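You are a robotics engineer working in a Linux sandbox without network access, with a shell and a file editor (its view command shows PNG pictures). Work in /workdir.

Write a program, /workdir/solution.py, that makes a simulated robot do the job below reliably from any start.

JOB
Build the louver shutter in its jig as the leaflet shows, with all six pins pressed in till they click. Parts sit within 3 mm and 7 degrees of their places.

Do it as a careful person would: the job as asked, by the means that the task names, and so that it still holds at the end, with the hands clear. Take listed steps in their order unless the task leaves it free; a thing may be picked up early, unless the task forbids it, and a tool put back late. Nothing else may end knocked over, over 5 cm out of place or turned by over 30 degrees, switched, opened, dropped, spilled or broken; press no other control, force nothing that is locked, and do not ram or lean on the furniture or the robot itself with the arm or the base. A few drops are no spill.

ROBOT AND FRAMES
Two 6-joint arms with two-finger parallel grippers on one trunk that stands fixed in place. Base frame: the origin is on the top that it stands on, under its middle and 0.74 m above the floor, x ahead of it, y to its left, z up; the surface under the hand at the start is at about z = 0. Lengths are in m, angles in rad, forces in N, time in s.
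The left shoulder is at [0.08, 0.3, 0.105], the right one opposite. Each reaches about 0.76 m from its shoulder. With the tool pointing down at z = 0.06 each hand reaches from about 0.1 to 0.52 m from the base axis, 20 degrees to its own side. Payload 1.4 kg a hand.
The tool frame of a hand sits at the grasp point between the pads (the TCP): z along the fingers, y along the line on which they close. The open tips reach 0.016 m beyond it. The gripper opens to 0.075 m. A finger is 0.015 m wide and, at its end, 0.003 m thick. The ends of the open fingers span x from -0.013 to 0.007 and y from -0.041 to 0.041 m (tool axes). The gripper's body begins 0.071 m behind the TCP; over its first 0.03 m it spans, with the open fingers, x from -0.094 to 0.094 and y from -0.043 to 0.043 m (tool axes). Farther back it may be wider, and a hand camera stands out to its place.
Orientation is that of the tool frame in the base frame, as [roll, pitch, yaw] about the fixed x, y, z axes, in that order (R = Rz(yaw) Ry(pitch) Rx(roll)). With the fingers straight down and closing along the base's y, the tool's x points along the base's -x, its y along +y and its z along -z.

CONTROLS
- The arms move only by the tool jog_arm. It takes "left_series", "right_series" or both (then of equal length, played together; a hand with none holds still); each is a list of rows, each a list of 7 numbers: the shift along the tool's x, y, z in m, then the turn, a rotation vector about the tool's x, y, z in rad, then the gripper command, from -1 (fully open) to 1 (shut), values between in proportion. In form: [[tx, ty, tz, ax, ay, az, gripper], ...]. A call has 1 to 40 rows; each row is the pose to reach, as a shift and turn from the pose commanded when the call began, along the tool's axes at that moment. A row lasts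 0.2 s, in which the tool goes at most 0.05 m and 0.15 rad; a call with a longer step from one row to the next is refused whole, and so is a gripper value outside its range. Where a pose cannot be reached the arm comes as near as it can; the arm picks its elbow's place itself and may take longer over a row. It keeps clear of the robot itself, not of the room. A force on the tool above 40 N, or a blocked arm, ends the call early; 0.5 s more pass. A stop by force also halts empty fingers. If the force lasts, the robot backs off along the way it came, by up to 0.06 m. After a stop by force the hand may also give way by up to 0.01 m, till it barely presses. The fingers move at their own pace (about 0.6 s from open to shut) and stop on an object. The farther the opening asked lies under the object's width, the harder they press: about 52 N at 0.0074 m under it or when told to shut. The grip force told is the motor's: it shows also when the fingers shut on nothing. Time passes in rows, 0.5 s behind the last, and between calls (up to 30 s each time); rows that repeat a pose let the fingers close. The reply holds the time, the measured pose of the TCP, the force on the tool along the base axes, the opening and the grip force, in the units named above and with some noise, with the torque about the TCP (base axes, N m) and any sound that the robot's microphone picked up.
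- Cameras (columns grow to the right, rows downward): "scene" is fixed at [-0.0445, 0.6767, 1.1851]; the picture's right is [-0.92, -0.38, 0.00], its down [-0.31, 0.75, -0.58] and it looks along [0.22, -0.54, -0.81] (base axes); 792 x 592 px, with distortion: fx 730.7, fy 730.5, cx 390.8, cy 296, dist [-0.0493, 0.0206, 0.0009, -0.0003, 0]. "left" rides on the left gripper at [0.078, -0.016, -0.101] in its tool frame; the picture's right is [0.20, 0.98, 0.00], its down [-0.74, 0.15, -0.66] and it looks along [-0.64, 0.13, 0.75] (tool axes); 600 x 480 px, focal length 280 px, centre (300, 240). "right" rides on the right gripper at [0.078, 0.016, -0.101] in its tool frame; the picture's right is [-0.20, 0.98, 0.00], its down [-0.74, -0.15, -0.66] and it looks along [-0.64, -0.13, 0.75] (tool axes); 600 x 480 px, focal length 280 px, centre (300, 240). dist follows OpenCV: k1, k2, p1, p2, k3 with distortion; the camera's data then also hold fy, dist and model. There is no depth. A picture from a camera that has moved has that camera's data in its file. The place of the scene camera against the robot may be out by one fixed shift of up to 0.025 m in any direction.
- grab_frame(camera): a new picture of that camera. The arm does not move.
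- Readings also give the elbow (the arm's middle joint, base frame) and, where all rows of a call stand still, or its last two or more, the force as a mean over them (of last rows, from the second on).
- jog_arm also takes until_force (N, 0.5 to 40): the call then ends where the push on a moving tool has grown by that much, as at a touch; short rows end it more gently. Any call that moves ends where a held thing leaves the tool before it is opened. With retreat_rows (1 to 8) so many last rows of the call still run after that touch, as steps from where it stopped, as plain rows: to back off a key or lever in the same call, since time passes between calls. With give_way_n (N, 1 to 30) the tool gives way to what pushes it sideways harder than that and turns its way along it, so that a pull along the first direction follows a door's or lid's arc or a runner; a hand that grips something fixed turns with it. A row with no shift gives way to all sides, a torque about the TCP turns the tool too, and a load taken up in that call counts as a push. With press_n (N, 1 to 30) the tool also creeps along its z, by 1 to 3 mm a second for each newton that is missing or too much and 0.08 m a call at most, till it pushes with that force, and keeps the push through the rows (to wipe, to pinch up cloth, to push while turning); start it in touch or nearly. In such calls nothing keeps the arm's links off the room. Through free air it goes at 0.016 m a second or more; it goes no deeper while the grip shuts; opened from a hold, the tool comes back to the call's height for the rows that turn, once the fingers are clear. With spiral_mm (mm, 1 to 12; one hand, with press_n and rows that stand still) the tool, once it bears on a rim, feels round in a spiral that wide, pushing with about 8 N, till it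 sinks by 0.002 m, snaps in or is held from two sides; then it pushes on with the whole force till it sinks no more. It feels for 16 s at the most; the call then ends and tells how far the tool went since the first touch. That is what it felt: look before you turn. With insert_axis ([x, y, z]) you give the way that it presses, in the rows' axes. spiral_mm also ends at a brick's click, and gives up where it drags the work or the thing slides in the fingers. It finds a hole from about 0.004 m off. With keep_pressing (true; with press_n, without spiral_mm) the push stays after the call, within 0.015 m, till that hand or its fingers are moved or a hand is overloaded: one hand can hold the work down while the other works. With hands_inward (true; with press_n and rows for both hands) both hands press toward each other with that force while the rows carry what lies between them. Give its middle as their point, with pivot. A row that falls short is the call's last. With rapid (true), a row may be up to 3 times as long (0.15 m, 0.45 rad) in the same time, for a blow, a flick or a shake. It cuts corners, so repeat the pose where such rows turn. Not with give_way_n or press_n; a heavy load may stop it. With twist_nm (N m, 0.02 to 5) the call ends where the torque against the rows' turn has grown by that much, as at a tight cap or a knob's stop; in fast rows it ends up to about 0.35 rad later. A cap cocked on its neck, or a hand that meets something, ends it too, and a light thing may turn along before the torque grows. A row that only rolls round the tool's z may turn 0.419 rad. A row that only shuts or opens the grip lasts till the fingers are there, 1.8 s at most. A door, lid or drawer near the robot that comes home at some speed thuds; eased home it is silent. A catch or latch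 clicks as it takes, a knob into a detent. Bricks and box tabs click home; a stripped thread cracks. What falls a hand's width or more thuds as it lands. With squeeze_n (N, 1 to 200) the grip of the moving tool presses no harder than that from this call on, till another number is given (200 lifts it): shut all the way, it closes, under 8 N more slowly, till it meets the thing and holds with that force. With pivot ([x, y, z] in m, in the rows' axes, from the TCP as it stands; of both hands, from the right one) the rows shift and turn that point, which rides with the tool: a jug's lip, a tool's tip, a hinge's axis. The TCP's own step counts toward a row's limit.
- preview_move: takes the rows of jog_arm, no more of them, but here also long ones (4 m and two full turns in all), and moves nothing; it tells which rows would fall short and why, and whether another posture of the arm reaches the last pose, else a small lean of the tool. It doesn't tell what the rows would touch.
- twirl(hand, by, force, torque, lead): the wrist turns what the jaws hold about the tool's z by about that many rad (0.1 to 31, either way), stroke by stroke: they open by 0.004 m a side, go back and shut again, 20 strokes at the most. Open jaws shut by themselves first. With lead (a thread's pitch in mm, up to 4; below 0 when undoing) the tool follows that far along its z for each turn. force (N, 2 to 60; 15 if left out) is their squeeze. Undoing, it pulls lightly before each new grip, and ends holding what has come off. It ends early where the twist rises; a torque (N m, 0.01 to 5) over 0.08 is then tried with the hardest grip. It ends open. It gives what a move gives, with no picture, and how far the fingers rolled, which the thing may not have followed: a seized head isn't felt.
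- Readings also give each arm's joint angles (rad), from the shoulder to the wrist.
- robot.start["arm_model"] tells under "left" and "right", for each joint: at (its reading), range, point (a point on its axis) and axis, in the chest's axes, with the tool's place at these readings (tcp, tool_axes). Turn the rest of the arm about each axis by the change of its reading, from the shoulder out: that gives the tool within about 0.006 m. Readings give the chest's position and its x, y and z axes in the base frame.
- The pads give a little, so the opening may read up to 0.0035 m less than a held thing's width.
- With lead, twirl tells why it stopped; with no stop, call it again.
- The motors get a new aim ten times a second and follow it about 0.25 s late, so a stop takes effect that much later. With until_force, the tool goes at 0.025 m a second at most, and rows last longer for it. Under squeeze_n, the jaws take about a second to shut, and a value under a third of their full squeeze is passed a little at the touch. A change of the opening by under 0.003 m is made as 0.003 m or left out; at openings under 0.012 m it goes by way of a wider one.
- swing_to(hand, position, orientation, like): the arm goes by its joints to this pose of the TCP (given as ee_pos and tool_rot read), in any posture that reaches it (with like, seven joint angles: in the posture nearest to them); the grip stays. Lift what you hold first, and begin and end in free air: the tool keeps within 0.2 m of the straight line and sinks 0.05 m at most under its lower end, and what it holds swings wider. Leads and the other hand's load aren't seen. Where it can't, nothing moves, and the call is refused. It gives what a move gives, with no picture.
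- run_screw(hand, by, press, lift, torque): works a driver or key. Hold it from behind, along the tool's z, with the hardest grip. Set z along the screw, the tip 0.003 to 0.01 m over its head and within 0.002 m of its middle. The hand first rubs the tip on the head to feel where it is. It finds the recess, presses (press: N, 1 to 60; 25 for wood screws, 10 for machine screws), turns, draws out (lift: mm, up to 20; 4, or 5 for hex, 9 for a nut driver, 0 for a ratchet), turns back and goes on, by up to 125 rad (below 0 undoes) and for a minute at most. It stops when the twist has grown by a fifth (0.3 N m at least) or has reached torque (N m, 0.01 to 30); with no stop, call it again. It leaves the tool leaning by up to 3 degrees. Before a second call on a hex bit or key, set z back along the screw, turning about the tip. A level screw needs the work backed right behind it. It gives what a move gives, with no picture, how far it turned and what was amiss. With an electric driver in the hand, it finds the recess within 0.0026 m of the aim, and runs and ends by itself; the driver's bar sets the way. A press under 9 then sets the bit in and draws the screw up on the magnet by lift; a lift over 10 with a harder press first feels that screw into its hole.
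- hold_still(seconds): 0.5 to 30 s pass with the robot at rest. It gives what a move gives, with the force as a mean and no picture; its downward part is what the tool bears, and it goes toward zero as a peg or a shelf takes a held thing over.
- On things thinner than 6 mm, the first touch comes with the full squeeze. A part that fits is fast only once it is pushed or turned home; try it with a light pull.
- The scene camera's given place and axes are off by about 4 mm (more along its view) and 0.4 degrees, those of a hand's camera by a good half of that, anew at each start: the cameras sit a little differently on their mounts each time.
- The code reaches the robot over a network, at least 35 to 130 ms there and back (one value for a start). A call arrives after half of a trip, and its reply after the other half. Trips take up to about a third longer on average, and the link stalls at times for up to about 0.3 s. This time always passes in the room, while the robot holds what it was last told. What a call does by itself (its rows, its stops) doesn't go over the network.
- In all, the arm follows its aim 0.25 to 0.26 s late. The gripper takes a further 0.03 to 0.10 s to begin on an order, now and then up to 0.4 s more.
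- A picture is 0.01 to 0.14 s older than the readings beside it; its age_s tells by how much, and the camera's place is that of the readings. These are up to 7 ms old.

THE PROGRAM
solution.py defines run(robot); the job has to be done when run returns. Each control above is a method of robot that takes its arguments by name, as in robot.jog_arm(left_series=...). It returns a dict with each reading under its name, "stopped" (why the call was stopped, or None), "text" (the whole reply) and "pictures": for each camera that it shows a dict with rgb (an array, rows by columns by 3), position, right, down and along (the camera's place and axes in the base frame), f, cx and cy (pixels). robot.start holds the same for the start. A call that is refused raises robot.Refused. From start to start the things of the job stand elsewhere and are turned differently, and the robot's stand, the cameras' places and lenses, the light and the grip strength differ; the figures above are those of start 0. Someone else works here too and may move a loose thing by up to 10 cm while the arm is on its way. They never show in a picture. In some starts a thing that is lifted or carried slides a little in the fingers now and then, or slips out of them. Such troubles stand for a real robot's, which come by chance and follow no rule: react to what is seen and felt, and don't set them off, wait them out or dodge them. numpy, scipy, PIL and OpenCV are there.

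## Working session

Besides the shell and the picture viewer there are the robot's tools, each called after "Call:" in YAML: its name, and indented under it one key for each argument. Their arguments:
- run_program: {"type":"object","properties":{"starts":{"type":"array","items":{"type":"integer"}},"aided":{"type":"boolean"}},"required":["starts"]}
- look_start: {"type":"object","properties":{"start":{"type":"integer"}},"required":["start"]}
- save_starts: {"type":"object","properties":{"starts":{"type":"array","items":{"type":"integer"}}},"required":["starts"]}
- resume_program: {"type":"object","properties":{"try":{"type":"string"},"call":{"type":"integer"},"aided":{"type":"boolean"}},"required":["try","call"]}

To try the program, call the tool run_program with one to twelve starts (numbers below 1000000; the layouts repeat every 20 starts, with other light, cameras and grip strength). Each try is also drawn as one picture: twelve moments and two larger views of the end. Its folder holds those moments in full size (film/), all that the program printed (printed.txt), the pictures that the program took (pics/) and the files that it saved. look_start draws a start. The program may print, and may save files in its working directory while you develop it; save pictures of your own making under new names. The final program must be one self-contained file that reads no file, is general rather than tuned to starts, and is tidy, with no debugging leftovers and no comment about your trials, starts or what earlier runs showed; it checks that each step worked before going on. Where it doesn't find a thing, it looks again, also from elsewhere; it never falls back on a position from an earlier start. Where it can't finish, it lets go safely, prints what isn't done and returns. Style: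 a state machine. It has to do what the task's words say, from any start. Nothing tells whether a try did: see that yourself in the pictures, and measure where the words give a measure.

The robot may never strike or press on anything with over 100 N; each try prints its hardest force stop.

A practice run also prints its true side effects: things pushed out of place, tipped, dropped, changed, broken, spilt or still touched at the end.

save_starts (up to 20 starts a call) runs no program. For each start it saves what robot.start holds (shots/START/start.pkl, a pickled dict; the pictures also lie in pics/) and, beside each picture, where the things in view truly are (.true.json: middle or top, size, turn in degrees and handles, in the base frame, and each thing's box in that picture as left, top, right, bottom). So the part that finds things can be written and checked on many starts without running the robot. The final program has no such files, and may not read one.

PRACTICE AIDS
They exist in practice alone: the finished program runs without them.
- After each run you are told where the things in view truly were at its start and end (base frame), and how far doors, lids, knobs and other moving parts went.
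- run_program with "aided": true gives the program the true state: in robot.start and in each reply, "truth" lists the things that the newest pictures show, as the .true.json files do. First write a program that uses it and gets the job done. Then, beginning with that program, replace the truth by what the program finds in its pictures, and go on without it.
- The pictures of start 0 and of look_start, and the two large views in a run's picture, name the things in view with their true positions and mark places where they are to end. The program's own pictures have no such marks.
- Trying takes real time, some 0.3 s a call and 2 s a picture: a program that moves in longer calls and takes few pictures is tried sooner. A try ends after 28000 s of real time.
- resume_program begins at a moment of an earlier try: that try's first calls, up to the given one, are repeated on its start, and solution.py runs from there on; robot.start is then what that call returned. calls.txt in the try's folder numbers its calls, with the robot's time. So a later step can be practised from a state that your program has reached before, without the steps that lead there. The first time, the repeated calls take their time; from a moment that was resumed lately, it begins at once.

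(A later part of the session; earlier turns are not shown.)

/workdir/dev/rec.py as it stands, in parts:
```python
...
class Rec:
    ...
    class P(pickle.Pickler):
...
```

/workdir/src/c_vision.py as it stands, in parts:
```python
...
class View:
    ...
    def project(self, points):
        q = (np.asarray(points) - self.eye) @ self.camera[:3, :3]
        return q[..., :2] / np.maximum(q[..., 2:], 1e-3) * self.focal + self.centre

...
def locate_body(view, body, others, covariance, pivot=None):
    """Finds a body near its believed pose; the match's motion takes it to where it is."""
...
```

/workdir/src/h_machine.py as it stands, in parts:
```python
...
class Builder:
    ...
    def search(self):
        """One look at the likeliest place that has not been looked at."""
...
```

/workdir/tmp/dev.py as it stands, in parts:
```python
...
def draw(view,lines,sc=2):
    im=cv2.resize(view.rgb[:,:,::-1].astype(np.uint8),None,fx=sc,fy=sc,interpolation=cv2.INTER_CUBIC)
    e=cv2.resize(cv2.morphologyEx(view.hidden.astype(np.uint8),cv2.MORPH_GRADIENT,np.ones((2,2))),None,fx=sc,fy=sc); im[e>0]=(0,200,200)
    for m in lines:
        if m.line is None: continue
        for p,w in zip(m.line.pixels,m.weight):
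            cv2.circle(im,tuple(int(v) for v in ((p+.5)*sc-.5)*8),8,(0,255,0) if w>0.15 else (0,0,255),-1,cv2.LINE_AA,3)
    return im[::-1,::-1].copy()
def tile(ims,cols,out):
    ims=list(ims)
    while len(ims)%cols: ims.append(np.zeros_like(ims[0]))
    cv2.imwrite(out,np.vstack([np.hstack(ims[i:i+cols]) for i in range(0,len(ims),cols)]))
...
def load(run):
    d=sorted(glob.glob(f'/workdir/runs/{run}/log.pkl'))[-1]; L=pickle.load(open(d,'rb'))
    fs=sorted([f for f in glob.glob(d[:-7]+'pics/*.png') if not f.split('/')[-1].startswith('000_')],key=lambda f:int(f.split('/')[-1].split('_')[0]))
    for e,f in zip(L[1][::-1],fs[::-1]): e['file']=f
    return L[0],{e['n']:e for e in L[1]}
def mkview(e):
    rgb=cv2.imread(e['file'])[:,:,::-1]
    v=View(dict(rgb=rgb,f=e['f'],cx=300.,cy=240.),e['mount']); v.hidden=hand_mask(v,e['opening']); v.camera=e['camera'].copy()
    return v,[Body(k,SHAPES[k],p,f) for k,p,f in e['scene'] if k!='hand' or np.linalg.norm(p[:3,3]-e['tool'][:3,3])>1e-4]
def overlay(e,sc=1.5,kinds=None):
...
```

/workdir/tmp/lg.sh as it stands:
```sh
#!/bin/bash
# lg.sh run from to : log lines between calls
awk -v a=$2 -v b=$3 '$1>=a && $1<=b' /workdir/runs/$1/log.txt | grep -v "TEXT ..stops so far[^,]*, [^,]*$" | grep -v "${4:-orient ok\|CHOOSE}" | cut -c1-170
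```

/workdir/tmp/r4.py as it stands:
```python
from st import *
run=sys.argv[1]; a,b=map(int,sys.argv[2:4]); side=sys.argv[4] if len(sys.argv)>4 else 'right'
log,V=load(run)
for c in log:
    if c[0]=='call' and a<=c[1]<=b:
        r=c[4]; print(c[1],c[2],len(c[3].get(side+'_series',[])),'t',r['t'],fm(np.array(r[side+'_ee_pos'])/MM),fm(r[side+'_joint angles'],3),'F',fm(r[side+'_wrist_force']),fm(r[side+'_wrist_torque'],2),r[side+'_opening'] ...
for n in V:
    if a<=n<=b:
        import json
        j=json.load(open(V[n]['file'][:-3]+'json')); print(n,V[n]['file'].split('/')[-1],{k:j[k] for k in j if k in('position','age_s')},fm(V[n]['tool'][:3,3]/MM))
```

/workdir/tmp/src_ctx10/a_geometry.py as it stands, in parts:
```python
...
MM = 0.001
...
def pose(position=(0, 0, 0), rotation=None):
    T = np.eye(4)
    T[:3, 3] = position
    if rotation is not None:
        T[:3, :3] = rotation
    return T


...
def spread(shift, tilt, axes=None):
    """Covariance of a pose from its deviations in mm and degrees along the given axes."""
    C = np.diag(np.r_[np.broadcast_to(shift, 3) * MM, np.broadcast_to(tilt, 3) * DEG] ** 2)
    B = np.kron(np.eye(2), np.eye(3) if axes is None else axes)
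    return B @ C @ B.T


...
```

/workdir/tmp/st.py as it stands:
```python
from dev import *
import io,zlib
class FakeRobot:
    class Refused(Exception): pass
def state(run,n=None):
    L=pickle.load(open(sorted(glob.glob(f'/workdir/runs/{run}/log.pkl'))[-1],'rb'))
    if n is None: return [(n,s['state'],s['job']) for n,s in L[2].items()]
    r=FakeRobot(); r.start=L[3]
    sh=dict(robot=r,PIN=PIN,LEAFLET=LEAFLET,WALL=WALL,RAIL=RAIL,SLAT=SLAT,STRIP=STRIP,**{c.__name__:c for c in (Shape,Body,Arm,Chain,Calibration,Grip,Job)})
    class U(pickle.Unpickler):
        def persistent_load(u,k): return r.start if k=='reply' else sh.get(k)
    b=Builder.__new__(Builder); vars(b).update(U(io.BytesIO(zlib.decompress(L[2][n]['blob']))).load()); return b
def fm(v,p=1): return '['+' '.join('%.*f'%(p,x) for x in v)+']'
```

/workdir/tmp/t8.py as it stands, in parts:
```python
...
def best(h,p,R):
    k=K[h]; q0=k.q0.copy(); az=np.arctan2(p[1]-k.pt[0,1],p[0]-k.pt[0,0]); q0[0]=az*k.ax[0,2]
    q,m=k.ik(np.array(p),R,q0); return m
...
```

```bash
cd /workdir/tmp; cat > j4.py <<'E'
import re,glob
import numpy as np
np.set_printoptions(precision=1,suppress=True,linewidth=200)
S=[];P=[]
for d in sorted(glob.glob('/workdir/runs/02[23456]_*')):
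    L=open(d+'/log.txt').read().split('\n'); cur=None; st=None
    for l in L:
        m=re.match(r'(\d+)\s+(\w) (push<strip|push<pin|click<pin).* miss \[(.*)\] F \[(.*)\]',l)
        if re.search(r' FIT .* pin',l): cur=dict(run=d[-11:],n=l.split()[0],job=l.split()[-1],p=[],snap=0,strip=None); P.append(cur)
        if m:
            g=np.array(m[4].split(),float); F=np.array(m[5].split(),float)
            if m[3]=='push<strip': st=(d[-11:],m[1],m[2],g[:3],F)
            elif cur: cur['p'].append(np.r_[g[:3],F[2]]); cur['h']=m[2]
        if cur and 'snap' in l and 'heard' in l: cur['snap']=1
        m=re.match(r'(\d+)\s+strip at \[(.*?)\]',l)
        if m and cur and not cur['p']: cur['strip']=np.array(m[2].split(),float)
        if ' CHECK ' in l or ' RECOVER' in l: cur=None
        m=re.match(r'\d+\s+OFF strip (\d) \[(.*?)\] \[(.*)\]',l)
        if m and st: S.append((*st,int(m[1]),np.array(m[2].split(),float),np.array(m[3].split(),float))); st=None
for k in (1,2):
  for h in 'lr':
    A=np.array([np.r_[s[3],s[6][[0,1,2,5]],s[7]] for s in S if s[5]==k and s[2]==h])
    if len(A): print('strip',k,h,len(A),'miss xyz, off along/across/up/yaw, misfit\n',np.percentile(A,(0,10,50,90,100),axis=0))
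ok=[p for p in P if p['snap']]
print(len(P),len(ok)); A=np.array([np.r_[p['p'][0],p['p'][1]] for p in ok if len(p['p'])>1]); print(np.percentile(A,(0,1,10,50,90,99,100),axis=0)); print(np.bincount([len(p['p']) for p in ok]))
for p in P:
    if p['p'] and (not p['snap'] or p['p'][1][2]>3.6 or len(p['p'])>4): print(p['run'],p['n'],p['job'],p['h'],p['snap'],p['strip'],*p['p'][:4],len(p['p']))
E
python j4.py | cut -c1-190
```

```text
strip 1 l 22 miss xyz, off along/across/up/yaw, misfit
 [[-2.6 -0.8  0.5 -2.2 -0.7 -0.2 -0.2  0.1  0.2]
 [-1.8 -0.7  0.9 -0.4 -0.4  0.  -0.2  0.3  0.5]
 [-1.   0.   1.1 -0.1  0.1  0.3 -0.1  0.6  0.6]
 [-0.1  0.6  1.6  0.2  1.2  0.6 -0.   1.5  0.8]
 [ 0.3  0.9  2.3  0.4  1.7  0.9  0.1  2.2  1.2]]
strip 1 r 15 miss xyz, off along/across/up/yaw, misfit
 [[-2.1 -1.9  0.7 -3.  -0.3  0.  -0.1  0.2  0.2]
 [-2.  -1.1  0.7 -1.5 -0.2  0.1 -0.1  0.3  0.5]
 [-1.3 -0.4  1.6  0.   0.8  0.5  0.   1.1  0.8]
 [-0.2  0.9  2.   0.8  2.   1.2  0.2  2.7  2.2]
 [-0.1  1.2  2.3  1.   2.1  1.9  0.2  3.1  3.6]]
strip 2 l 20 miss xyz, off along/across/up/yaw, misfit
 [[ 0.1 -1.7  0.8 -0.9 -2.  -0.1 -0.2  0.2  0.2]
 [ 0.4 -1.3  0.9 -0.6 -1.   0.1 -0.1  0.4  0.5]
 [ 1.1 -0.5  1.1 -0.1 -0.1  0.5  0.   0.9  0.9]
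 [ 1.6  0.3  1.4  2.4  0.6  2.   0.1  2.5  2.8]
 [ 2.4  0.8  1.6  3.1  0.9  2.3  0.1  3.2  3.3]]
strip 2 r 12 miss xyz, off along/across/up/yaw, misfit
 [[ 0.6 -0.5  0.6 -0.5 -2.1 -0.3 -0.2  0.6 -0.2]
 [ 1.1 -0.2  1.  -0.5 -1.8  0.2 -0.1  0.6  0.5]
 [ 1.4  0.4  1.7  0.3 -0.5  0.6  0.1  1.1  0.9]
 [ 2.2  1.   2.1  0.8  0.1  1.3  0.2  2.2  1.7]
 [ 2.9  1.1  2.2  1.8  0.2  1.6  0.2  2.6  1.9]]
187 166
[[-2.4 -2.   0.  -4.6 -2.6 -2.1  0.2 -0.3]
 [-2.3 -1.7  0.1 -2.9 -2.3 -2.   1.2  2.6]
 [-1.6 -0.9  0.4 -1.1 -1.6 -1.   2.   5.2]
 [-0.8  0.1  0.9  1.9 -0.9  0.2  3.6  8.8]
 [-0.1  0.9  1.4  5.1 -0.4  1.3  4.1 11.4]
 [ 0.5  1.4  2.1  6.3  0.2  1.8  5.  13.1]
 [ 0.8  1.6  2.3  7.   1.   2.   6.3 13.2]]
[ 0  0  4 90 54 16  2]
/022_start0 154 2 l 1 [85.3  0.5 44.6] [-0.9 -0.1  0.3  2.1] [-1.  -0.4  3.7  8.5] [-0.7  0.8  4.  11.2] [-0.7  0.2  4.6 12.8] 4
/022_start0 279 5 l 1 [-84.    0.1  44.6] [-0.2  1.1  1.4  5.2] [-0.3  1.6  4.3  9.5] [-0.   1.6  6.1 12.2] [-1.1  1.2  5.3  7.5] 4
/022_start0 352 6 r 1 [84.3 -0.3 44.6] [-1.3 -0.6  1.2  4.2] [-1.1 -1.1  3.9  4.7] [-1.1 -0.9  6.   8.8] [-1.2 -0.7  4.9  7. ] 4
/022_start1 190 2 l 1 [84.7  0.3 44.6] [-1.8 -1.   0.9  6.8] [-1.6 -0.3  4.1 10.7] [-1.8 -0.2  3.2  8.6] 3
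/022_start1 280 3 l 1 [-85.6  -0.6  44.6] [-0.8  0.7  0.2 -2.6] [-0.8  1.4  3.7  5.3] [-0.7  1.3  5.7 12.9] [-0.6  1.1  4.7 10.4] 4
/022_start1 332 4 r 1 [84.8 -0.7 44.5] [-1.3 -0.1  1.   0. ] [-1.8 -0.1  4.1  8.2] [-1.3 -0.4  3.9  5.2] 3
/022_start5 255 4 r 1 [84.6 -1.5 44.8] [-0.9 -1.1  2.   3.4] [-1.7 -0.6  6.3 13.1] [-1.3  0.3  5.7 12.6] [-1.2  0.   5.  11.3] 4
/022_start5 289 5 l 1 [-83.8  -1.5  44.9] [-1.   0.8  0.9  1.9] [-1.4  1.1  3.7 10.3] [-0.9  0.9  2.9  9. ] 3
/022_start6 133 2 l 1 [84.8 -0.  44.7] [-0.9 -0.4  1.2  1.6] [-1.2  0.2  3.8  8.7] [-1.2 -0.1  3.   6.6] 3
/022_start6 242 4 l 1 [84.1 -0.3 44.6] [-0.3  0.3  0.4 -1.2] [-0.8  0.2  3.9  4.1] [-0.2  0.4  5.8  6. ] [-0.2  0.7  7.3  9.6] 5
/022_start7 269 3 l 1 [-83.5   1.1  44.7] [-0.5  1.   2.3 -0.1] [-0.8  1.2  4.9  7.1] [-0.7  1.1  6.3  9. ] [ 0.3  0.3  8.4 14.8] 5
/022_start7 331 4 l 0 [85.1 -0.2 44.4] [-0.4  0.1  1.5  2.4] [-0.4  1.   3.9  8.7] [0.  0.4 6.  6.6] [-0.7 -0.8  8.1 10.1] 7
/022_start7 393 5 r 1 [-84.   -0.9  44.7] [-0.7 -1.5  1.   0.2] [-1.1 -1.6  3.8  9.8] [-0.9 -1.6  3.7  9.7] [-0.5 -1.4  4.8  9.9] 4
/022_start7 444 6 r 1 [84.4 -1.3 44.5] [-0.6 -0.4  1.2 -2.7] [-0.6 -0.6  3.8  2.5] [-1.  -0.8  5.4  7.1] [-0.8 -0.6  5.2  7.6] 4
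/022_start9 133 2 l 1 [84.2 -0.2 44.8] [-1.1 -0.8  1.4  5.2] [-1.2 -0.2  3.8 10.7] [-1.2 -0.1  3.4  7.1] 3
/022_start9 209 3 r 0 [-84.4  -1.3  44.5] [-0.3 -1.9  0.5  3.9] [ 0.9 -1.1  2.3 10.8] [ 1.3  0.1  3.6 13.2] [ 1.8  0.5  5.7 19.1] 7
023_start20 579 5 l 1 [-83.5   1.3  44.8] [-0.1  1.4  1.4 -1.4] [-1.6  1.1  4.   4.4] [-0.5  1.7  5.9  9.3] [-1.4  1.   5.   7.8] 4
023_start21 442 3 l 1 [-83.8   0.1  44.6] [-0.4  0.8  2.   1.2] [-0.3  0.9  4.2  4.8] [0.  0.9 5.9 7.5] [ 0.   0.6  5.1 10.7] 4
023_start21 491 4 r 1 [84.7  0.3 45.5] [-0.7 -0.2  1.2  0.8] [-0.8 -0.5  4.3 10.8] [-0.9 -0.4  3.8 10.2] 3
023_start21 582 6 l 1 [83.8  1.9 45.3] [-1.9  0.5  0.8  5.4] [-1.7  0.9  3.9  6.8] [-2.8  0.3  5.6 12.6] [-1.6  0.8  5.1 11.7] 4
023_start23 495 4 l 1 [84.6  1.2 44.4] [-0.7  0.2  2.3  0.3] [-0.6  0.4  4.1  6.2] [-0.4  0.8  6.1 11.2] [-0.3  0.2  8.2  9.2] 6
023_start23 538 5 l 1 [-83.1  -0.5  44.7] [-0.1  0.9  1.2  0.6] [-0.9  0.9  4.  11.3] [-0.7  0.8  3.4  9. ] 3
023_start23 584 6 r 1 [85.  -0.2 44.4] [ 0.4 -1.7  0.5  0.3] [-0.8 -1.   3.9  6. ] [-0.9 -1.1  5.5 12.6] [-0.  -0.2  5.7  7.7] 5
023_start24 490 4 l 1 [84.4  1.1 44.5] [0.2 0.9 1.5 1.4] [-0.5  0.7  3.6  8.4] [-0.6  0.6  5.2  6.8] [-0.7  1.   7.3 10.4] 5
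023_start24 529 5 l 1 [-84.2   1.   44.2] [-0.5  0.2  1.2  0.6] [-1.2  0.   4.  11.4] [-1.7 -0.1  3.1  8.8] 3
023_start24 608 6 r 1 [84.9  0.3 44.6] [-1.4 -1.2  0.7  1.6] [-1.4 -1.5  4.2  8.2] [-1.5 -1.6  5.9  7.1] [-1.7 -1.4  6.9 10.4] 5
023_start27 428 1 l 0 [-83.    0.2  42.1] [-1.6  1.1  5.4 23.7] 1
023_start27 436 1 l 0 [-83.3   0.5  42. ] [-1.3  0.3  5.2 25.8] 1
023_start27 444 1 l 0 [-83.3   0.9  42. ] [-1.9  2.3  5.2 24. ] 1
023_start27 452 1 l 0 [-83.2   0.7  42. ] [-0.9  2.1  5.7 23.4] 1
023_start27 488 1 l 0 [-82.9   0.7  41.9] [-0.5  1.   6.1 23.5] 1
023_start27 497 1 l 0 [-83.    0.7  41.9] [-1.2  0.4  5.8 23.6] 1
023_start27 505 1 l 0 [-83.3   0.4  41.8] [-0.9  1.   5.2 24.2] 1
023_start27 515 1 l 0 [-83.2   0.3  41.8] [-1.2  0.9  5.4 24.1] 1
023_start28 411 2 l 1 [84.9  2.7 45.3] [-0.6  0.1  0.6 -1.3] [-0.9  0.7  4.   8.6] [-1.   0.6  5.9 10. ] [-0.7  0.8  5.2 12.7] 4
023_start28 443 3 l 1 [-84.1   1.1  44.8] [-0.7  0.9  1.  -2.8] [-1.1  1.1  4.3  4.8] [-1.   1.5  6.3 11.4] [-0.5  1.4  8.1  7.8] 5
023_start28 523 5 l 1 [-84.4   0.7  44.8] [-0.6  0.9  0.6  0.4] [-1.   0.8  4.2  8.8] [-0.8  1.4  5.5 14.1] [-0.7  1.2  5.  12.8] 4
023_start28 556 6 l 1 [83.2  0.8 45.2] [-0.6  0.5  1.2 -2.7] [-1.2  0.3  3.9  5.5] [-1.   0.9  5.6 12.7] [-1.1  0.5  7.5 12. ] 5
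023_start30 435 2 l 1 [83.2  0.3 44.9] [-1.4  0.5  0.8  4.1] [-1.8  0.9  3.7 10.5] [-1.3  0.9  3.7  9.9] [-1.6  0.5  4.5 14.1] 4
023_start30 475 3 l 1 [-84.2  -0.2  44.9] [-0.  -0.3  1.8  0.1] [-0.6 -0.1  5.  10.3] [-0.9 -0.2  6.8  6.6] [-0.5  0.1  6.   6.4] 4
023_start30 522 4 l 1 [82.4  1.5 44.8] [-1.7  1.4  0.6  6.1] [-1.3  1.8  3.9  6.1] [-1.9  1.1  5.7  8.2] [-1.2  1.1  7.8  8.9] 5
023_start34 670 4 r 1 [84.3  1.4 45.2] [-0.6 -0.2  0.9 -0.3] [-1.1 -0.7  4.1 11.3] [-0.5 -1.   5.4  9.4] [-1.  -0.6  5.3 13.4] 4
023_start38 507 4 r 1 [84.2 -0.5 45. ] [-1.8 -0.7  1.6  1.1] [-2.  -1.   3.9  8.5] [-2.2 -0.9  5.5 10.5] [-1.6 -0.8  5.5 10. ] 4
023_start38 548 5 l 1 [-84.3  -0.   44.5] [-0.5  0.7  1.   1. ] [-1.1  0.6  4.  10.3] [-0.2  1.1  3.2  8. ] 3
025_start21 159 3 l 1 [-83.2  -0.4  44.9] [-0.7  0.7  1.4 -1.8] [-0.8  1.1  4.6  9.6] [-1.4  1.   6.4 12.4] [-1.   1.1  5.4 13.1] 4
025_start21 207 4 r 1 [85.5 -0.1 44.7] [-2.3 -0.7  1.2  1.1] [-2.6 -1.   4.2 11.2] [-2.2 -1.   3.7  9.7] 3
025_start21 294 6 r 1 [84.3 -1.3 44.9] [-1.5 -1.8  1.3  0.2] [-1.7 -2.1  5.   9.7] [-1.2 -2.2  6.7  7.9] [-1.2 -2.3  6.4 10.5] 4
025_start24 175 3 l 1 [-83.9  -1.3  44.1] [0.  0.6 1.1 4.5] [-0.3  0.7  3.8  8.7] [-0.3  0.4  5.8  8.9] [-0.2  0.6  6.9  9. ] 5
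025_start24 360 6 r 1 [84.1 -1.7 44.6] [-0.2 -0.6  1.2 -0.2] [-0.6 -0.5  4.   8.6] [-0.2 -0.8  5.8  7.8] [-0.6 -0.4  4.6  9.5] 4
025_start27 127 2 l 1 [84.5  0.1 44.5] [-1.2 -0.2  0.5  1.1] [-1.7 -0.3  3.9  8.3] [-1.4  0.2  3.1  4.6] 3
025_start27 219 4 r 1 [83.4 -0.8 44.4] [-0.5 -0.5  1.2  3.5] [-0.9  0.1  3.7  8.9] [-1.  -0.3  4.8  8.6] [-0.8  0.3  4.4 12.5] 4
025_start27 254 5 l 1 [-84.7   0.5  44.7] [-1.2  1.6  1.8  6. ] [-0.8  1.9  4.9  8.1] [-0.8  1.6  4.   8.3] 3
025_start27 304 6 r 1 [83.6 -1.3 44.5] [-0.6 -0.2  0.6 -0.5] [-1.2 -0.2  4.   5.5] [-1.8  0.6  5.2  7.9] [-1.2 -0.2  4.5  6.8] 4
025_start30 133 2 l 1 [84.1 -0.9 44.4] [-1.3 -0.9  1.   1.9] [-1.5 -0.5  3.7  9.8] [-1.4 -0.6  3.3 10.5] 3
025_start30 167 3 l 1 [-84.4   0.2  44.5] [-0.3  0.9  1.1 -1.6] [-0.7  0.9  4.2  5.9] [-0.3  1.3  6.   9. ] [-0.1  1.3  5.1  8.1] 4
025_start30 234 5 l 1 [-84.4  -0.5  44.6] [-1.1  0.9  0.8  3.3] [-1.1  1.1  3.8 11.6] [-0.7  1.1  2.9  7.4] 3
025_start38 235 4 l 1 [84.7  0.3 44.4] [-0.9  0.9  0.9  1.3] [-0.6  1.2  4.1  7.9] [-0.9  1.4  6.1  9. ] [-0.7  1.6  8.1 13.5] 6
025_start38 322 6 r 1 [85.3 -0.1 44.5] [-0.2 -0.7  0.9  0.6] [-1.  -0.9  3.9  8.6] [-0.7 -0.8  6.  12.9] [-0.8 -1.1  5.  13.9] 4
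026_start22 496 2 l 0 [85.6  1.8 44.8] [-1.9  0.8  0.5  3.5] [-0.1  0.5  2.8 11.7] [ 1.4 -0.5  4.8 12.9] [ 1.8 -0.8  6.3 17.5] 7
026_start22 585 4 l 0 [85.7  1.2 44.9] [1.  0.1 2.1 5.7] [ 2.  -1.2  6.4  4.2] [ 2.3 -0.9  8.9 11.1] [ 3.  -1.  11.2 14.5] 7
026_start22 653 4 l 0 [85.8  0.7 45. ] [ 1.2 -0.1  7.7  6.3] 1
026_start22 661 4 l 0 [87.   0.9 45.1] [ 3.  -0.9  7.8 11.5] 1
026_start29 401 2 l 1 [83.9  0.9 44.5] [-2.  -0.4  1.4 -0.3] [-2.4 -0.3  4.  10.1] [-2.2 -0.5  3.8  9.7] [-2.3 -0.2  5.1 13.9] 4
026_start29 498 4 r 1 [83.9  0.7 44.5] [-1.3 -0.5  0.8  5.6] [-1.6 -0.1  3.9  5.4] [-1.8  0.5  3.7  7.7] 3
026_start29 541 5 r 1 [-83.   -0.2  44.6] [-0.9 -1.4  1.1  3.4] [-0.5 -2.   3.9  6.9] [-0.7 -1.7  4.7  7.1] [-0.6 -1.9  5.  10.5] 4
026_start29 573 6 l 1 [83.6  0.6 44.7] [-0.9  0.7  1.3  2.4] [-0.7  0.7  3.8  5. ] [-0.9  0.7  5.2 13.4] [-0.7  1.2  4.8  8.4] 4
026_start31 464 3 l 1 [-84.8   2.   44.7] [-0.5  1.5  1.   2.3] [-0.8  1.5  3.7  4.4] [-0.6  1.   5.4  9.7] [-0.1  0.5  7.5 12.2] 5
026_start31 498 4 l 1 [83.3  1.9 44.8] [-0.8  1.4  0.6  1.2] [-0.9  1.3  3.8  2.8] [-0.6  1.6  5.6  6. ] [-0.6  1.   7.6  7.8] 5
026_start32 413 2 l 1 [85.7  1.5 44.7] [-0.7  0.4  1.4  1.7] [-0.9  0.1  4.1 10. ] [-0.9  0.2  3.   6.3] 3
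026_start32 445 3 l 1 [-83.7   1.   44.4] [ 0.4  1.2  1.  -4.6] [ 1.   1.3  4.7 -0.3] [-0.6  1.3  6.3  5.1] [ 0.4  1.7  8.2 12.3] 5
026_start32 570 6 l 1 [84.5  0.2 44.5] [-0.5  0.8  1.4 -1.2] [-0.5  0.9  4.   5.8] [ 0.2  0.4  5.4 12.1] [ 0.4 -0.4  7.4 11.2] 5
026_start35 490 4 l 1 [84.8  2.  44.1] [-0.8  1.   0.9 -2.1] [-0.8  1.2  3.8  7.2] [-1.3  0.9  5.7 10.5] [-1.7  0.6  7.6 12.9] 5
026_start35 573 6 l 1 [84.7  2.5 44.2] [0.3 0.7 0.6 5.7] [-0.5  0.2  3.8  9.9] [-0.3  0.2  5.3  8. ] [-0.7  0.1  4.2  9.3] 4
026_start36 421 1 l 1 [-84.    1.   44.5] [-0.8  1.2  1.1  2.5] [-0.8  1.7  3.8 10.8] [-1.2  0.9  3.   9.4] 3
026_start36 454 2 l 1 [83.9  0.  44.2] [-1.5  0.1  1.5  0.3] [-1.2  0.5  4.1  9.7] [-1.4 -0.3  3.6  5.6] 3
026_start36 540 4 l 0 [83.6  0.7 44.3] [ 3.1 -3.6  7.8  1.1] 1
026_start36 549 4 l 0 [83.6  0.5 44.4] [-0.5  1.6  0.3 -2.3] [0.1 1.3 4.4 4.2] [0.2 0.7 5.9 4.8] [-0.6 -0.   7.9 10.4] 7
026_start36 634 6 l 1 [83.3 -0.1 44.5] [-1.   0.7  0.8 -0.8] [-0.9  0.7  4.   5.9] [-0.9  1.2  5.7  9. ] [-0.9  0.9  4.7  8.2] 4
026_start39 448 3 l 1 [-85.7   0.4  44.4] [-1.6  0.3  1.   4.3] [-1.2  0.6  3.7  2.6] [-0.7  1.2  5.7 11.4] [-1.9  0.8  7.4 13.7] 5
026_start39 497 4 r 1 [84.6 -1.2 44.6] [-0.  -0.5  0.6  2.9] [-0.4 -0.1  3.8 11.1] [-0.3 -0.5  5.5 13.4] [-0.2 -0.5  4.5 12.4] 4
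026_start40 563 5 l 1 [-83.9   1.5  44.3] [ 0.2  0.5  0.6 -0.6] [-0.3  0.9  4.1  9.5] [ 0.2  1.2  5.6 14.1] [ 0.   1.   5.3 10.4] 4
026_start40 607 6 r 1 [83.7  1.3 44.5] [-0.6 -0.8  1.2  0.4] [-1.1 -0.8  3.7  7.5] [-1.4 -0.6  5.2 13.6] [-0.9 -1.   4.4  8.9] 4
026_start45 465 3 l 1 [-85.4   1.3  44.7] [-0.2  1.4  0.8  4.3] [-1.   1.4  3.8  2.7] [-0.4  1.4  5.4  8.9] [-0.9  1.1  4.8  9.8] 4
026_start45 517 4 r 1 [86.2  2.  44.8] [ 0.8 -0.1  0.9  2.2] [0.3 0.6 3.8 7.2] [ 0.6 -0.1  4.   8.5] [-0.1  0.3  4.9 10.7] 4
026_start45 600 6 r 1 [84.4  1.7 44.8] [-2.  -1.3  0.8  4.8] [-1.6 -1.5  3.9  4. ] [-2.  -1.3  5.7 10.3] [-1.4 -1.6  4.8  5.7] 4
026_start46 420 3 l 1 [-83.7  -0.3  44.5] [ 0.   0.7  1.1 -0.5] [-0.9  0.8  4.1  7.7] [-1.   0.8  5.8 12.8] [-0.3  1.   5.1  8.4] 4
026_start46 469 4 r 1 [84.6 -0.6 44.5] [-2.4 -1.   1.3  4.7] [-2.3 -1.8  4.4 10.9] [-2.5 -1.4  3.8 10.3] 3
026_start46 531 6 l 1 [83.4 -0.3 44.6] [-2.   0.2  0.6  5.4] [-1.8  0.6  3.8  6.1] [-1.7  0.8  5.2 13.8] [-1.1  0.7  5.   9.8] 4
026_start53 412 2 l 1 [83.  -0.  44.8] [-2.1 -0.4  1.4  4.7] [-2.   0.2  3.8  9.4] [-2.  -0.7  3.2  6.2] 3
026_start53 494 4 l 1 [83.   0.5 44.9] [-1.9  1.1  0.9  0.6] [-1.6  2.   4.1  6.4] [-2.   1.3  5.8  5.9] [-0.6  1.5  8.1  8.1] 5
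026_start53 549 5 l 1 [-84.3   0.5  44.5] [-1.1  0.5  1.3  2.7] [-0.7  1.3  3.7 13.2] [-0.6  0.9  3.2  5.2] 3
```

```bash
cd /workdir/tmp; export OMP_NUM_THREADS=1; cat > s2.py <<'E'
from dev import *
class A: pass
ims=[]
for arg in sys.argv[1:]:
  run,ns=arg.split(':'); V=load(run)[1]
  for n in map(int,ns.split(',')):
    e=V[n]; v,S=mkview(e); st=min((b for b in S if b.kind=='strip'),key=lambda b:abs(b.pose[0,3]-e['tool'][0,3])); p0=st.pose
    pin=min((b for b in S if b.kind=='pin'),key=lambda b:np.linalg.norm(b.pose[:3,3]-e['tool'][:3,3]))
    out=[]; best=None
    for across,along,yaw in ((0.7,0.7,0.2),(2,5,0.6),(4,3,1.5)):
        m=locate_body(v,st,[b for b in S if b is not st],spread((across,along,0.2),(0.1,0.1,yaw))); P=m.motion@p0
        out.append('%d %.2f %.0f %s yaw %.1f'%(m.count,m.share,m.merit,np.round(P[:2,3]/MM,1),np.degrees(np.arctan2(-P[0,0],P[1,0]))))
        if best is None or m.merit>best.merit+12: best=m
    print(n,out); ims.append(draw(v,[best],1.4))
tile(ims,2,'a.png')
E
rm -f a.png; python s2.py 026_start22:589,657,666 026_start36:545 2>&1 | tail -5;  ./lg.sh 026_start36 536 562 "orient ok\|CHOOSE\|settle<\|SEARCH\|ROUTE" | cut -c1-130
```

```text
589 ['91 1.00 99 [85.5  1.2] yaw 0.0', '91 1.00 101 [85.5  1.4] yaw 0.0', '91 1.00 99 [85.5  1.2] yaw 0.0']
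657 ['84 0.90 70 [85.7  0.6] yaw 0.4', '85 0.91 71 [85.6  0.5] yaw 0.5', '85 0.91 71 [85.5  0.5] yaw 0.5']
666 ['84 0.89 67 [87.   0.9] yaw 0.9', '84 0.89 68 [86.9  0.9] yaw 0.9', '84 0.89 68 [86.9  0.9] yaw 0.9']
545 ['90 1.00 101 [83.5  1. ] yaw -0.3', '91 0.99 103 [83.4  1.4] yaw -0.3', '91 0.99 103 [83.4  1.4] yaw -0.3']
540 FIT t=1552 cpu=196 pin 4 
542    l check<approach<pin<fit<fit<r orient FAILED 44 1.00 [0.0 0.0 0.0 0.0 0.0 0.0]
542       pin held ok 52 0.84 34 / 52 0.83 30 [2.4 0.2 0.1 -0.0 -0.2 0.0]
545       pin held ok 49 0.79 24 / 54 0.87 33 [0.3 -0.0 0.2 -0.0 0.0 0.0]
545       strip at [83.6 0.7 44.3] ok 90 1.00 99 / 91 0.99 102 [-0.7 0.4 0.1 -0.0 -0.1 -0.1]
546    l push<pin<fit<fit miss [3.1 -3.6 7.8 -1.4 -0.7 0.2] F [-5.2 5.7 1.1] 0.0132
547 RECOVER t=1572 cpu=196 pin 4 the pin does not go in
549 FIT t=1573 cpu=196 pin 4 
551    l check<approach<pin<fit<fit<r orient FAILED 35 0.97 [0.0 0.0 0.0 0.0 0.0 0.0]
551       pin held ok 48 0.83 35 / 55 0.90 47 [-0.8 -0.1 0.5 0.0 -0.7 -0.0]
556       pin held ok 56 0.92 33 / 54 0.93 42 [0.4 -0.1 0.3 -0.0 -0.1 0.0]
556       strip at [83.6 0.5 44.4] ok 84 0.99 88 / 84 0.99 88 [0.1 0.1 0.1 -0.0 -0.0 -0.0]
557    l push<pin<fit<fit miss [-0.5 1.6 0.3 -0.1 0.1 -0.0] F [-3.3 4.0 -2.3] 0.0132
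558    l click<pin<fit<fit miss [0.1 1.3 4.4 -0.0 0.2 0.1] F [-1.3 2.3 4.2] 0.0132
559    l click<pin<fit<fit miss [0.2 0.7 5.9 -0.3 0.0 0.1] F [-5.2 8.5 4.8] 0.0135
560    l click<pin<fit<fit miss [-0.6 -0.0 7.9 -0.7 -0.2 0.0] F [-0.4 1.1 10.4] 0.0135
561    l click<pin<fit<fit miss [0.6 -0.5 10.5 -1.0 -0.6 0.2] F [-1.1 1.8 13.1] 0.0135
562    l click<pin<fit<fit miss [1.1 -1.1 12.4 -1.3 -0.6 0.1] F [-4.3 6.7 10.4] 0.0135
```

```bash
cd /workdir/tmp; export OMP_NUM_THREADS=1; ./lg.sh 026_start36 563 592 "orient ok\|CHOOSE\|settle<\|SEARCH\|ROUTE" | cut -c1-130;  python r4.py 026_start36 546 564 left | cut -c1-150 | head -30; rm -f a.png; python - <<'E'
from dev import *
ims=[]
for run,n in (('026_start22',589),('026_start22',600),('026_start22',657),('026_start36',545),('026_start36',556),('026_start36',567)):
    V=load(run)[1]; n=min(V,key=lambda k:abs(k-n)); e=V[n]; im=overlay(e,2.6,['strip','frame']); v,S=mkview(e)
    c=((v.size-1-v.project(np.array([0.084,-0.17,0.05])))*2.6).astype(int); c=np.clip(c,(280,240),np.array(im.shape[1::-1])-(280,240))
    im=im[c[1]-240:c[1]+240,c[0]-280:c[0]+280].copy(); cv2.putText(im,'%s %d'%(run,n),(5,18),0,0.6,(0,255,255),2); ims.append(im)
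tile(ims,3,'a.png')
E
```

```text
563    l click<pin<fit<fit miss [2.0 -1.6 14.4 -1.5 -0.9 0.2] F [-2.7 3.9 15.3] 0.0135
566 CHECK t=1624 cpu=197 pin 4 
567    l check orient FAILED 34 1.00 [0.0 0.0 0.0 0.0 0.0 0.0]
567       pin at [83.6 -169.4 53.3] ok 16 0.35 -20 / 50 1.00 50 [-0.8 0.4 5.6 -1.9 -1.8 -0.0]
567 JUDGE t=1624 cpu=197 pin 4 
567   OFF pin 4 [-0.8 0.4 5.6 -1.9 -1.8 -0.0] [1.1 5.6]
567 PRESS t=1624 cpu=197 pin 4 
572    r click<press<press miss [-2.2 0.5 3.3 0.1 0.1 0.1] F [-2.6 0.2 9.5] 0.0
573    TEXT ['heard: snap']
573    r click<press<press miss [-0.4 0.9 4.0 0.3 -0.2 0.1] F [-3.8 -1.0 7.0] 0.0
575 CHECK t=1648 cpu=197 pin 4 
575 FETCH t=1648 cpu=197 pin 5 
575   plan right shank 0.75 [227.9 -399.0 19.4] [0.26 0.18 -0.95]
577       pin at [228.1 -399.2 19.3] [-0.82 -0.57 0.01] [0.1 -0.3 -0.0 0.7 -1.1 -0.1]
582       pin at [228.0 -399.3 19.4] [-0.82 -0.58 0.02] [-0.1 -0.1 0.0 -0.6 0.7 0.5]
583    r pick_up<fetch miss [1.2 -0.6 1.7 -0.1 -0.3 -0.1] F [2.7 -0.9 0.4] 0.021
586       pin held ok 53 0.95 44 / 54 0.96 47 [0.6 0.0 -0.2 -0.0 1.0 -0.0]
586 HAND_OVER t=1678 cpu=203 pin 5 
586   plan end 0.82 [-60.4 94.8 101.5] [0.66 -0.49 -0.57]
588       pin held ok 50 0.89 31 / 51 0.89 43 [0.1 0.0 -0.4 0.0 0.0 0.0]
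590       pin at [-59.9 91.3 100.4] ok 45 0.83 34 / 47 0.89 39 [0.5 -0.4 -0.4 -0.2 -0.1 0.1]
546 jog_arm 22 t 1569.7 [369.2 -219.3 81.9] [1.019 0.822 0.000 0.998 0.536 1.518 0.007] F [-5.2 5.7 1.1] [-0.02 -0.04 0.03] 0.0132
547 jog_arm 6 t 1571.5 [371.2 -222.6 108.2] [1.019 0.831 0.000 0.888 0.621 1.518 0.007] F [-4.0 6.2 -1.0] [-0.04 -0.02 0.03] 0.0132
548 jog_arm 2 t 1572.4 [370.1 -221.0 105.8] [1.019 0.829 0.000 0.895 0.623 1.518 0.007] F [1.3 -3.2 0.8] [-0.01 0.04 -0.01] 0.0132
549 jog_arm 0 t 1573.4 [370.1 -221.0 105.7] [1.019 0.829 0.000 0.895 0.623 1.518 0.007] F [1.2 -3.4 0.3] [-0.02 0.02 -0.01] 0.0132
550 jog_arm 3 t 1574.8 [368.0 -218.5 107.4] [1.019 0.831 0.000 0.878 0.654 1.520 0.007] F [-3.4 5.4 -1.3] [-0.04 -0.02 0.03] 0.0132
552 jog_arm 17 t 1579.1 [366.9 -216.0 90.1] [1.021 0.841 0.000 0.913 0.637 1.520 0.003] F [1.6 -0.8 1.2] [0.02 0.02 0.00] 0.0132
553 jog_arm 12 t 1582.2 [365.9 -216.2 88.4] [1.021 0.841 0.000 0.918 0.634 1.518 0.005] F [-1.7 2.2 -1.0] [-0.02 -0.02 -0.03] 0.0132
554 jog_arm 12 t 1585.2 [367.8 -216.2 91.2] [1.018 0.841 0.000 0.911 0.635 1.518 0.005] F [-0.6 -0.9 0.4] [-0.07 0.02 0.04] 0.0132
555 jog_arm 13 t 1588.4 [365.2 -213.8 85.3] [1.019 0.840 0.000 0.929 0.635 1.517 0.005] F [1.9 -3.9 1.0] [0.03 0.04 -0.01] 0.0132
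557 jog_arm 23 t 1594.0 [365.6 -213.8 74.6] [1.019 0.834 0.000 0.981 0.583 1.518 0.007] F [-3.3 4.0 -2.3] [-0.01 -0.01 0.01] 0.0132
558 jog_arm 16 t 1597.8 [366.2 -214.1 73.2] [1.018 0.840 0.000 0.977 0.585 1.518 0.009] F [-1.3 2.3 4.2] [0.09 0.07 0.01] 0.0132
559 jog_arm 17 t 1601.9 [366.3 -214.7 71.7] [1.018 0.836 0.000 0.991 0.569 1.517 0.009] F [-5.2 8.5 4.8] [0.05 0.03 -0.02] 0.0135
560 jog_arm 17 t 1605.9 [365.5 -215.4 70.7] [1.019 0.827 0.000 1.014 0.545 1.517 0.009] F [-0.4 1.1 10.4] [0.10 0.11 -0.01] 0.0135
561 jog_arm 19 t 1610.3 [366.7 -215.9 70.2] [1.019 0.827 0.000 1.023 0.532 1.518 0.009] F [-1.1 1.8 13.1] [0.13 0.07 0.04] 0.0135
562 jog_arm 20 t 1614.9 [367.2 -216.5 69.1] [1.019 0.827 0.000 1.028 0.520 1.517 0.009] F [-4.3 6.7 10.4] [0.09 0.01 -0.01] 0.0135
563 jog_arm 22 t 1619.9 [368.1 -217.0 68.1] [1.019 0.824 0.000 1.042 0.503 1.520 0.007] F [-2.7 3.9 15.3] [0.14 0.03 0.03] 0.0135
564 jog_arm 1 t 1620.7 [368.4 -217.9 71.7] [1.019 0.836 0.000 0.998 0.543 1.520 0.007] F [-3.7 4.7 -4.8] [-0.18 -0.11 0.02] 0.0135
551 611_left.png {'position': [0.2927, -0.1165, 0.1268], 'age_s': 0.043} [82.5 -168.3 107.8]
556 616_left.png {'position': [0.2898, -0.1122, 0.1083], 'age_s': 0.029} [80.6 -162.4 83.6]
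```

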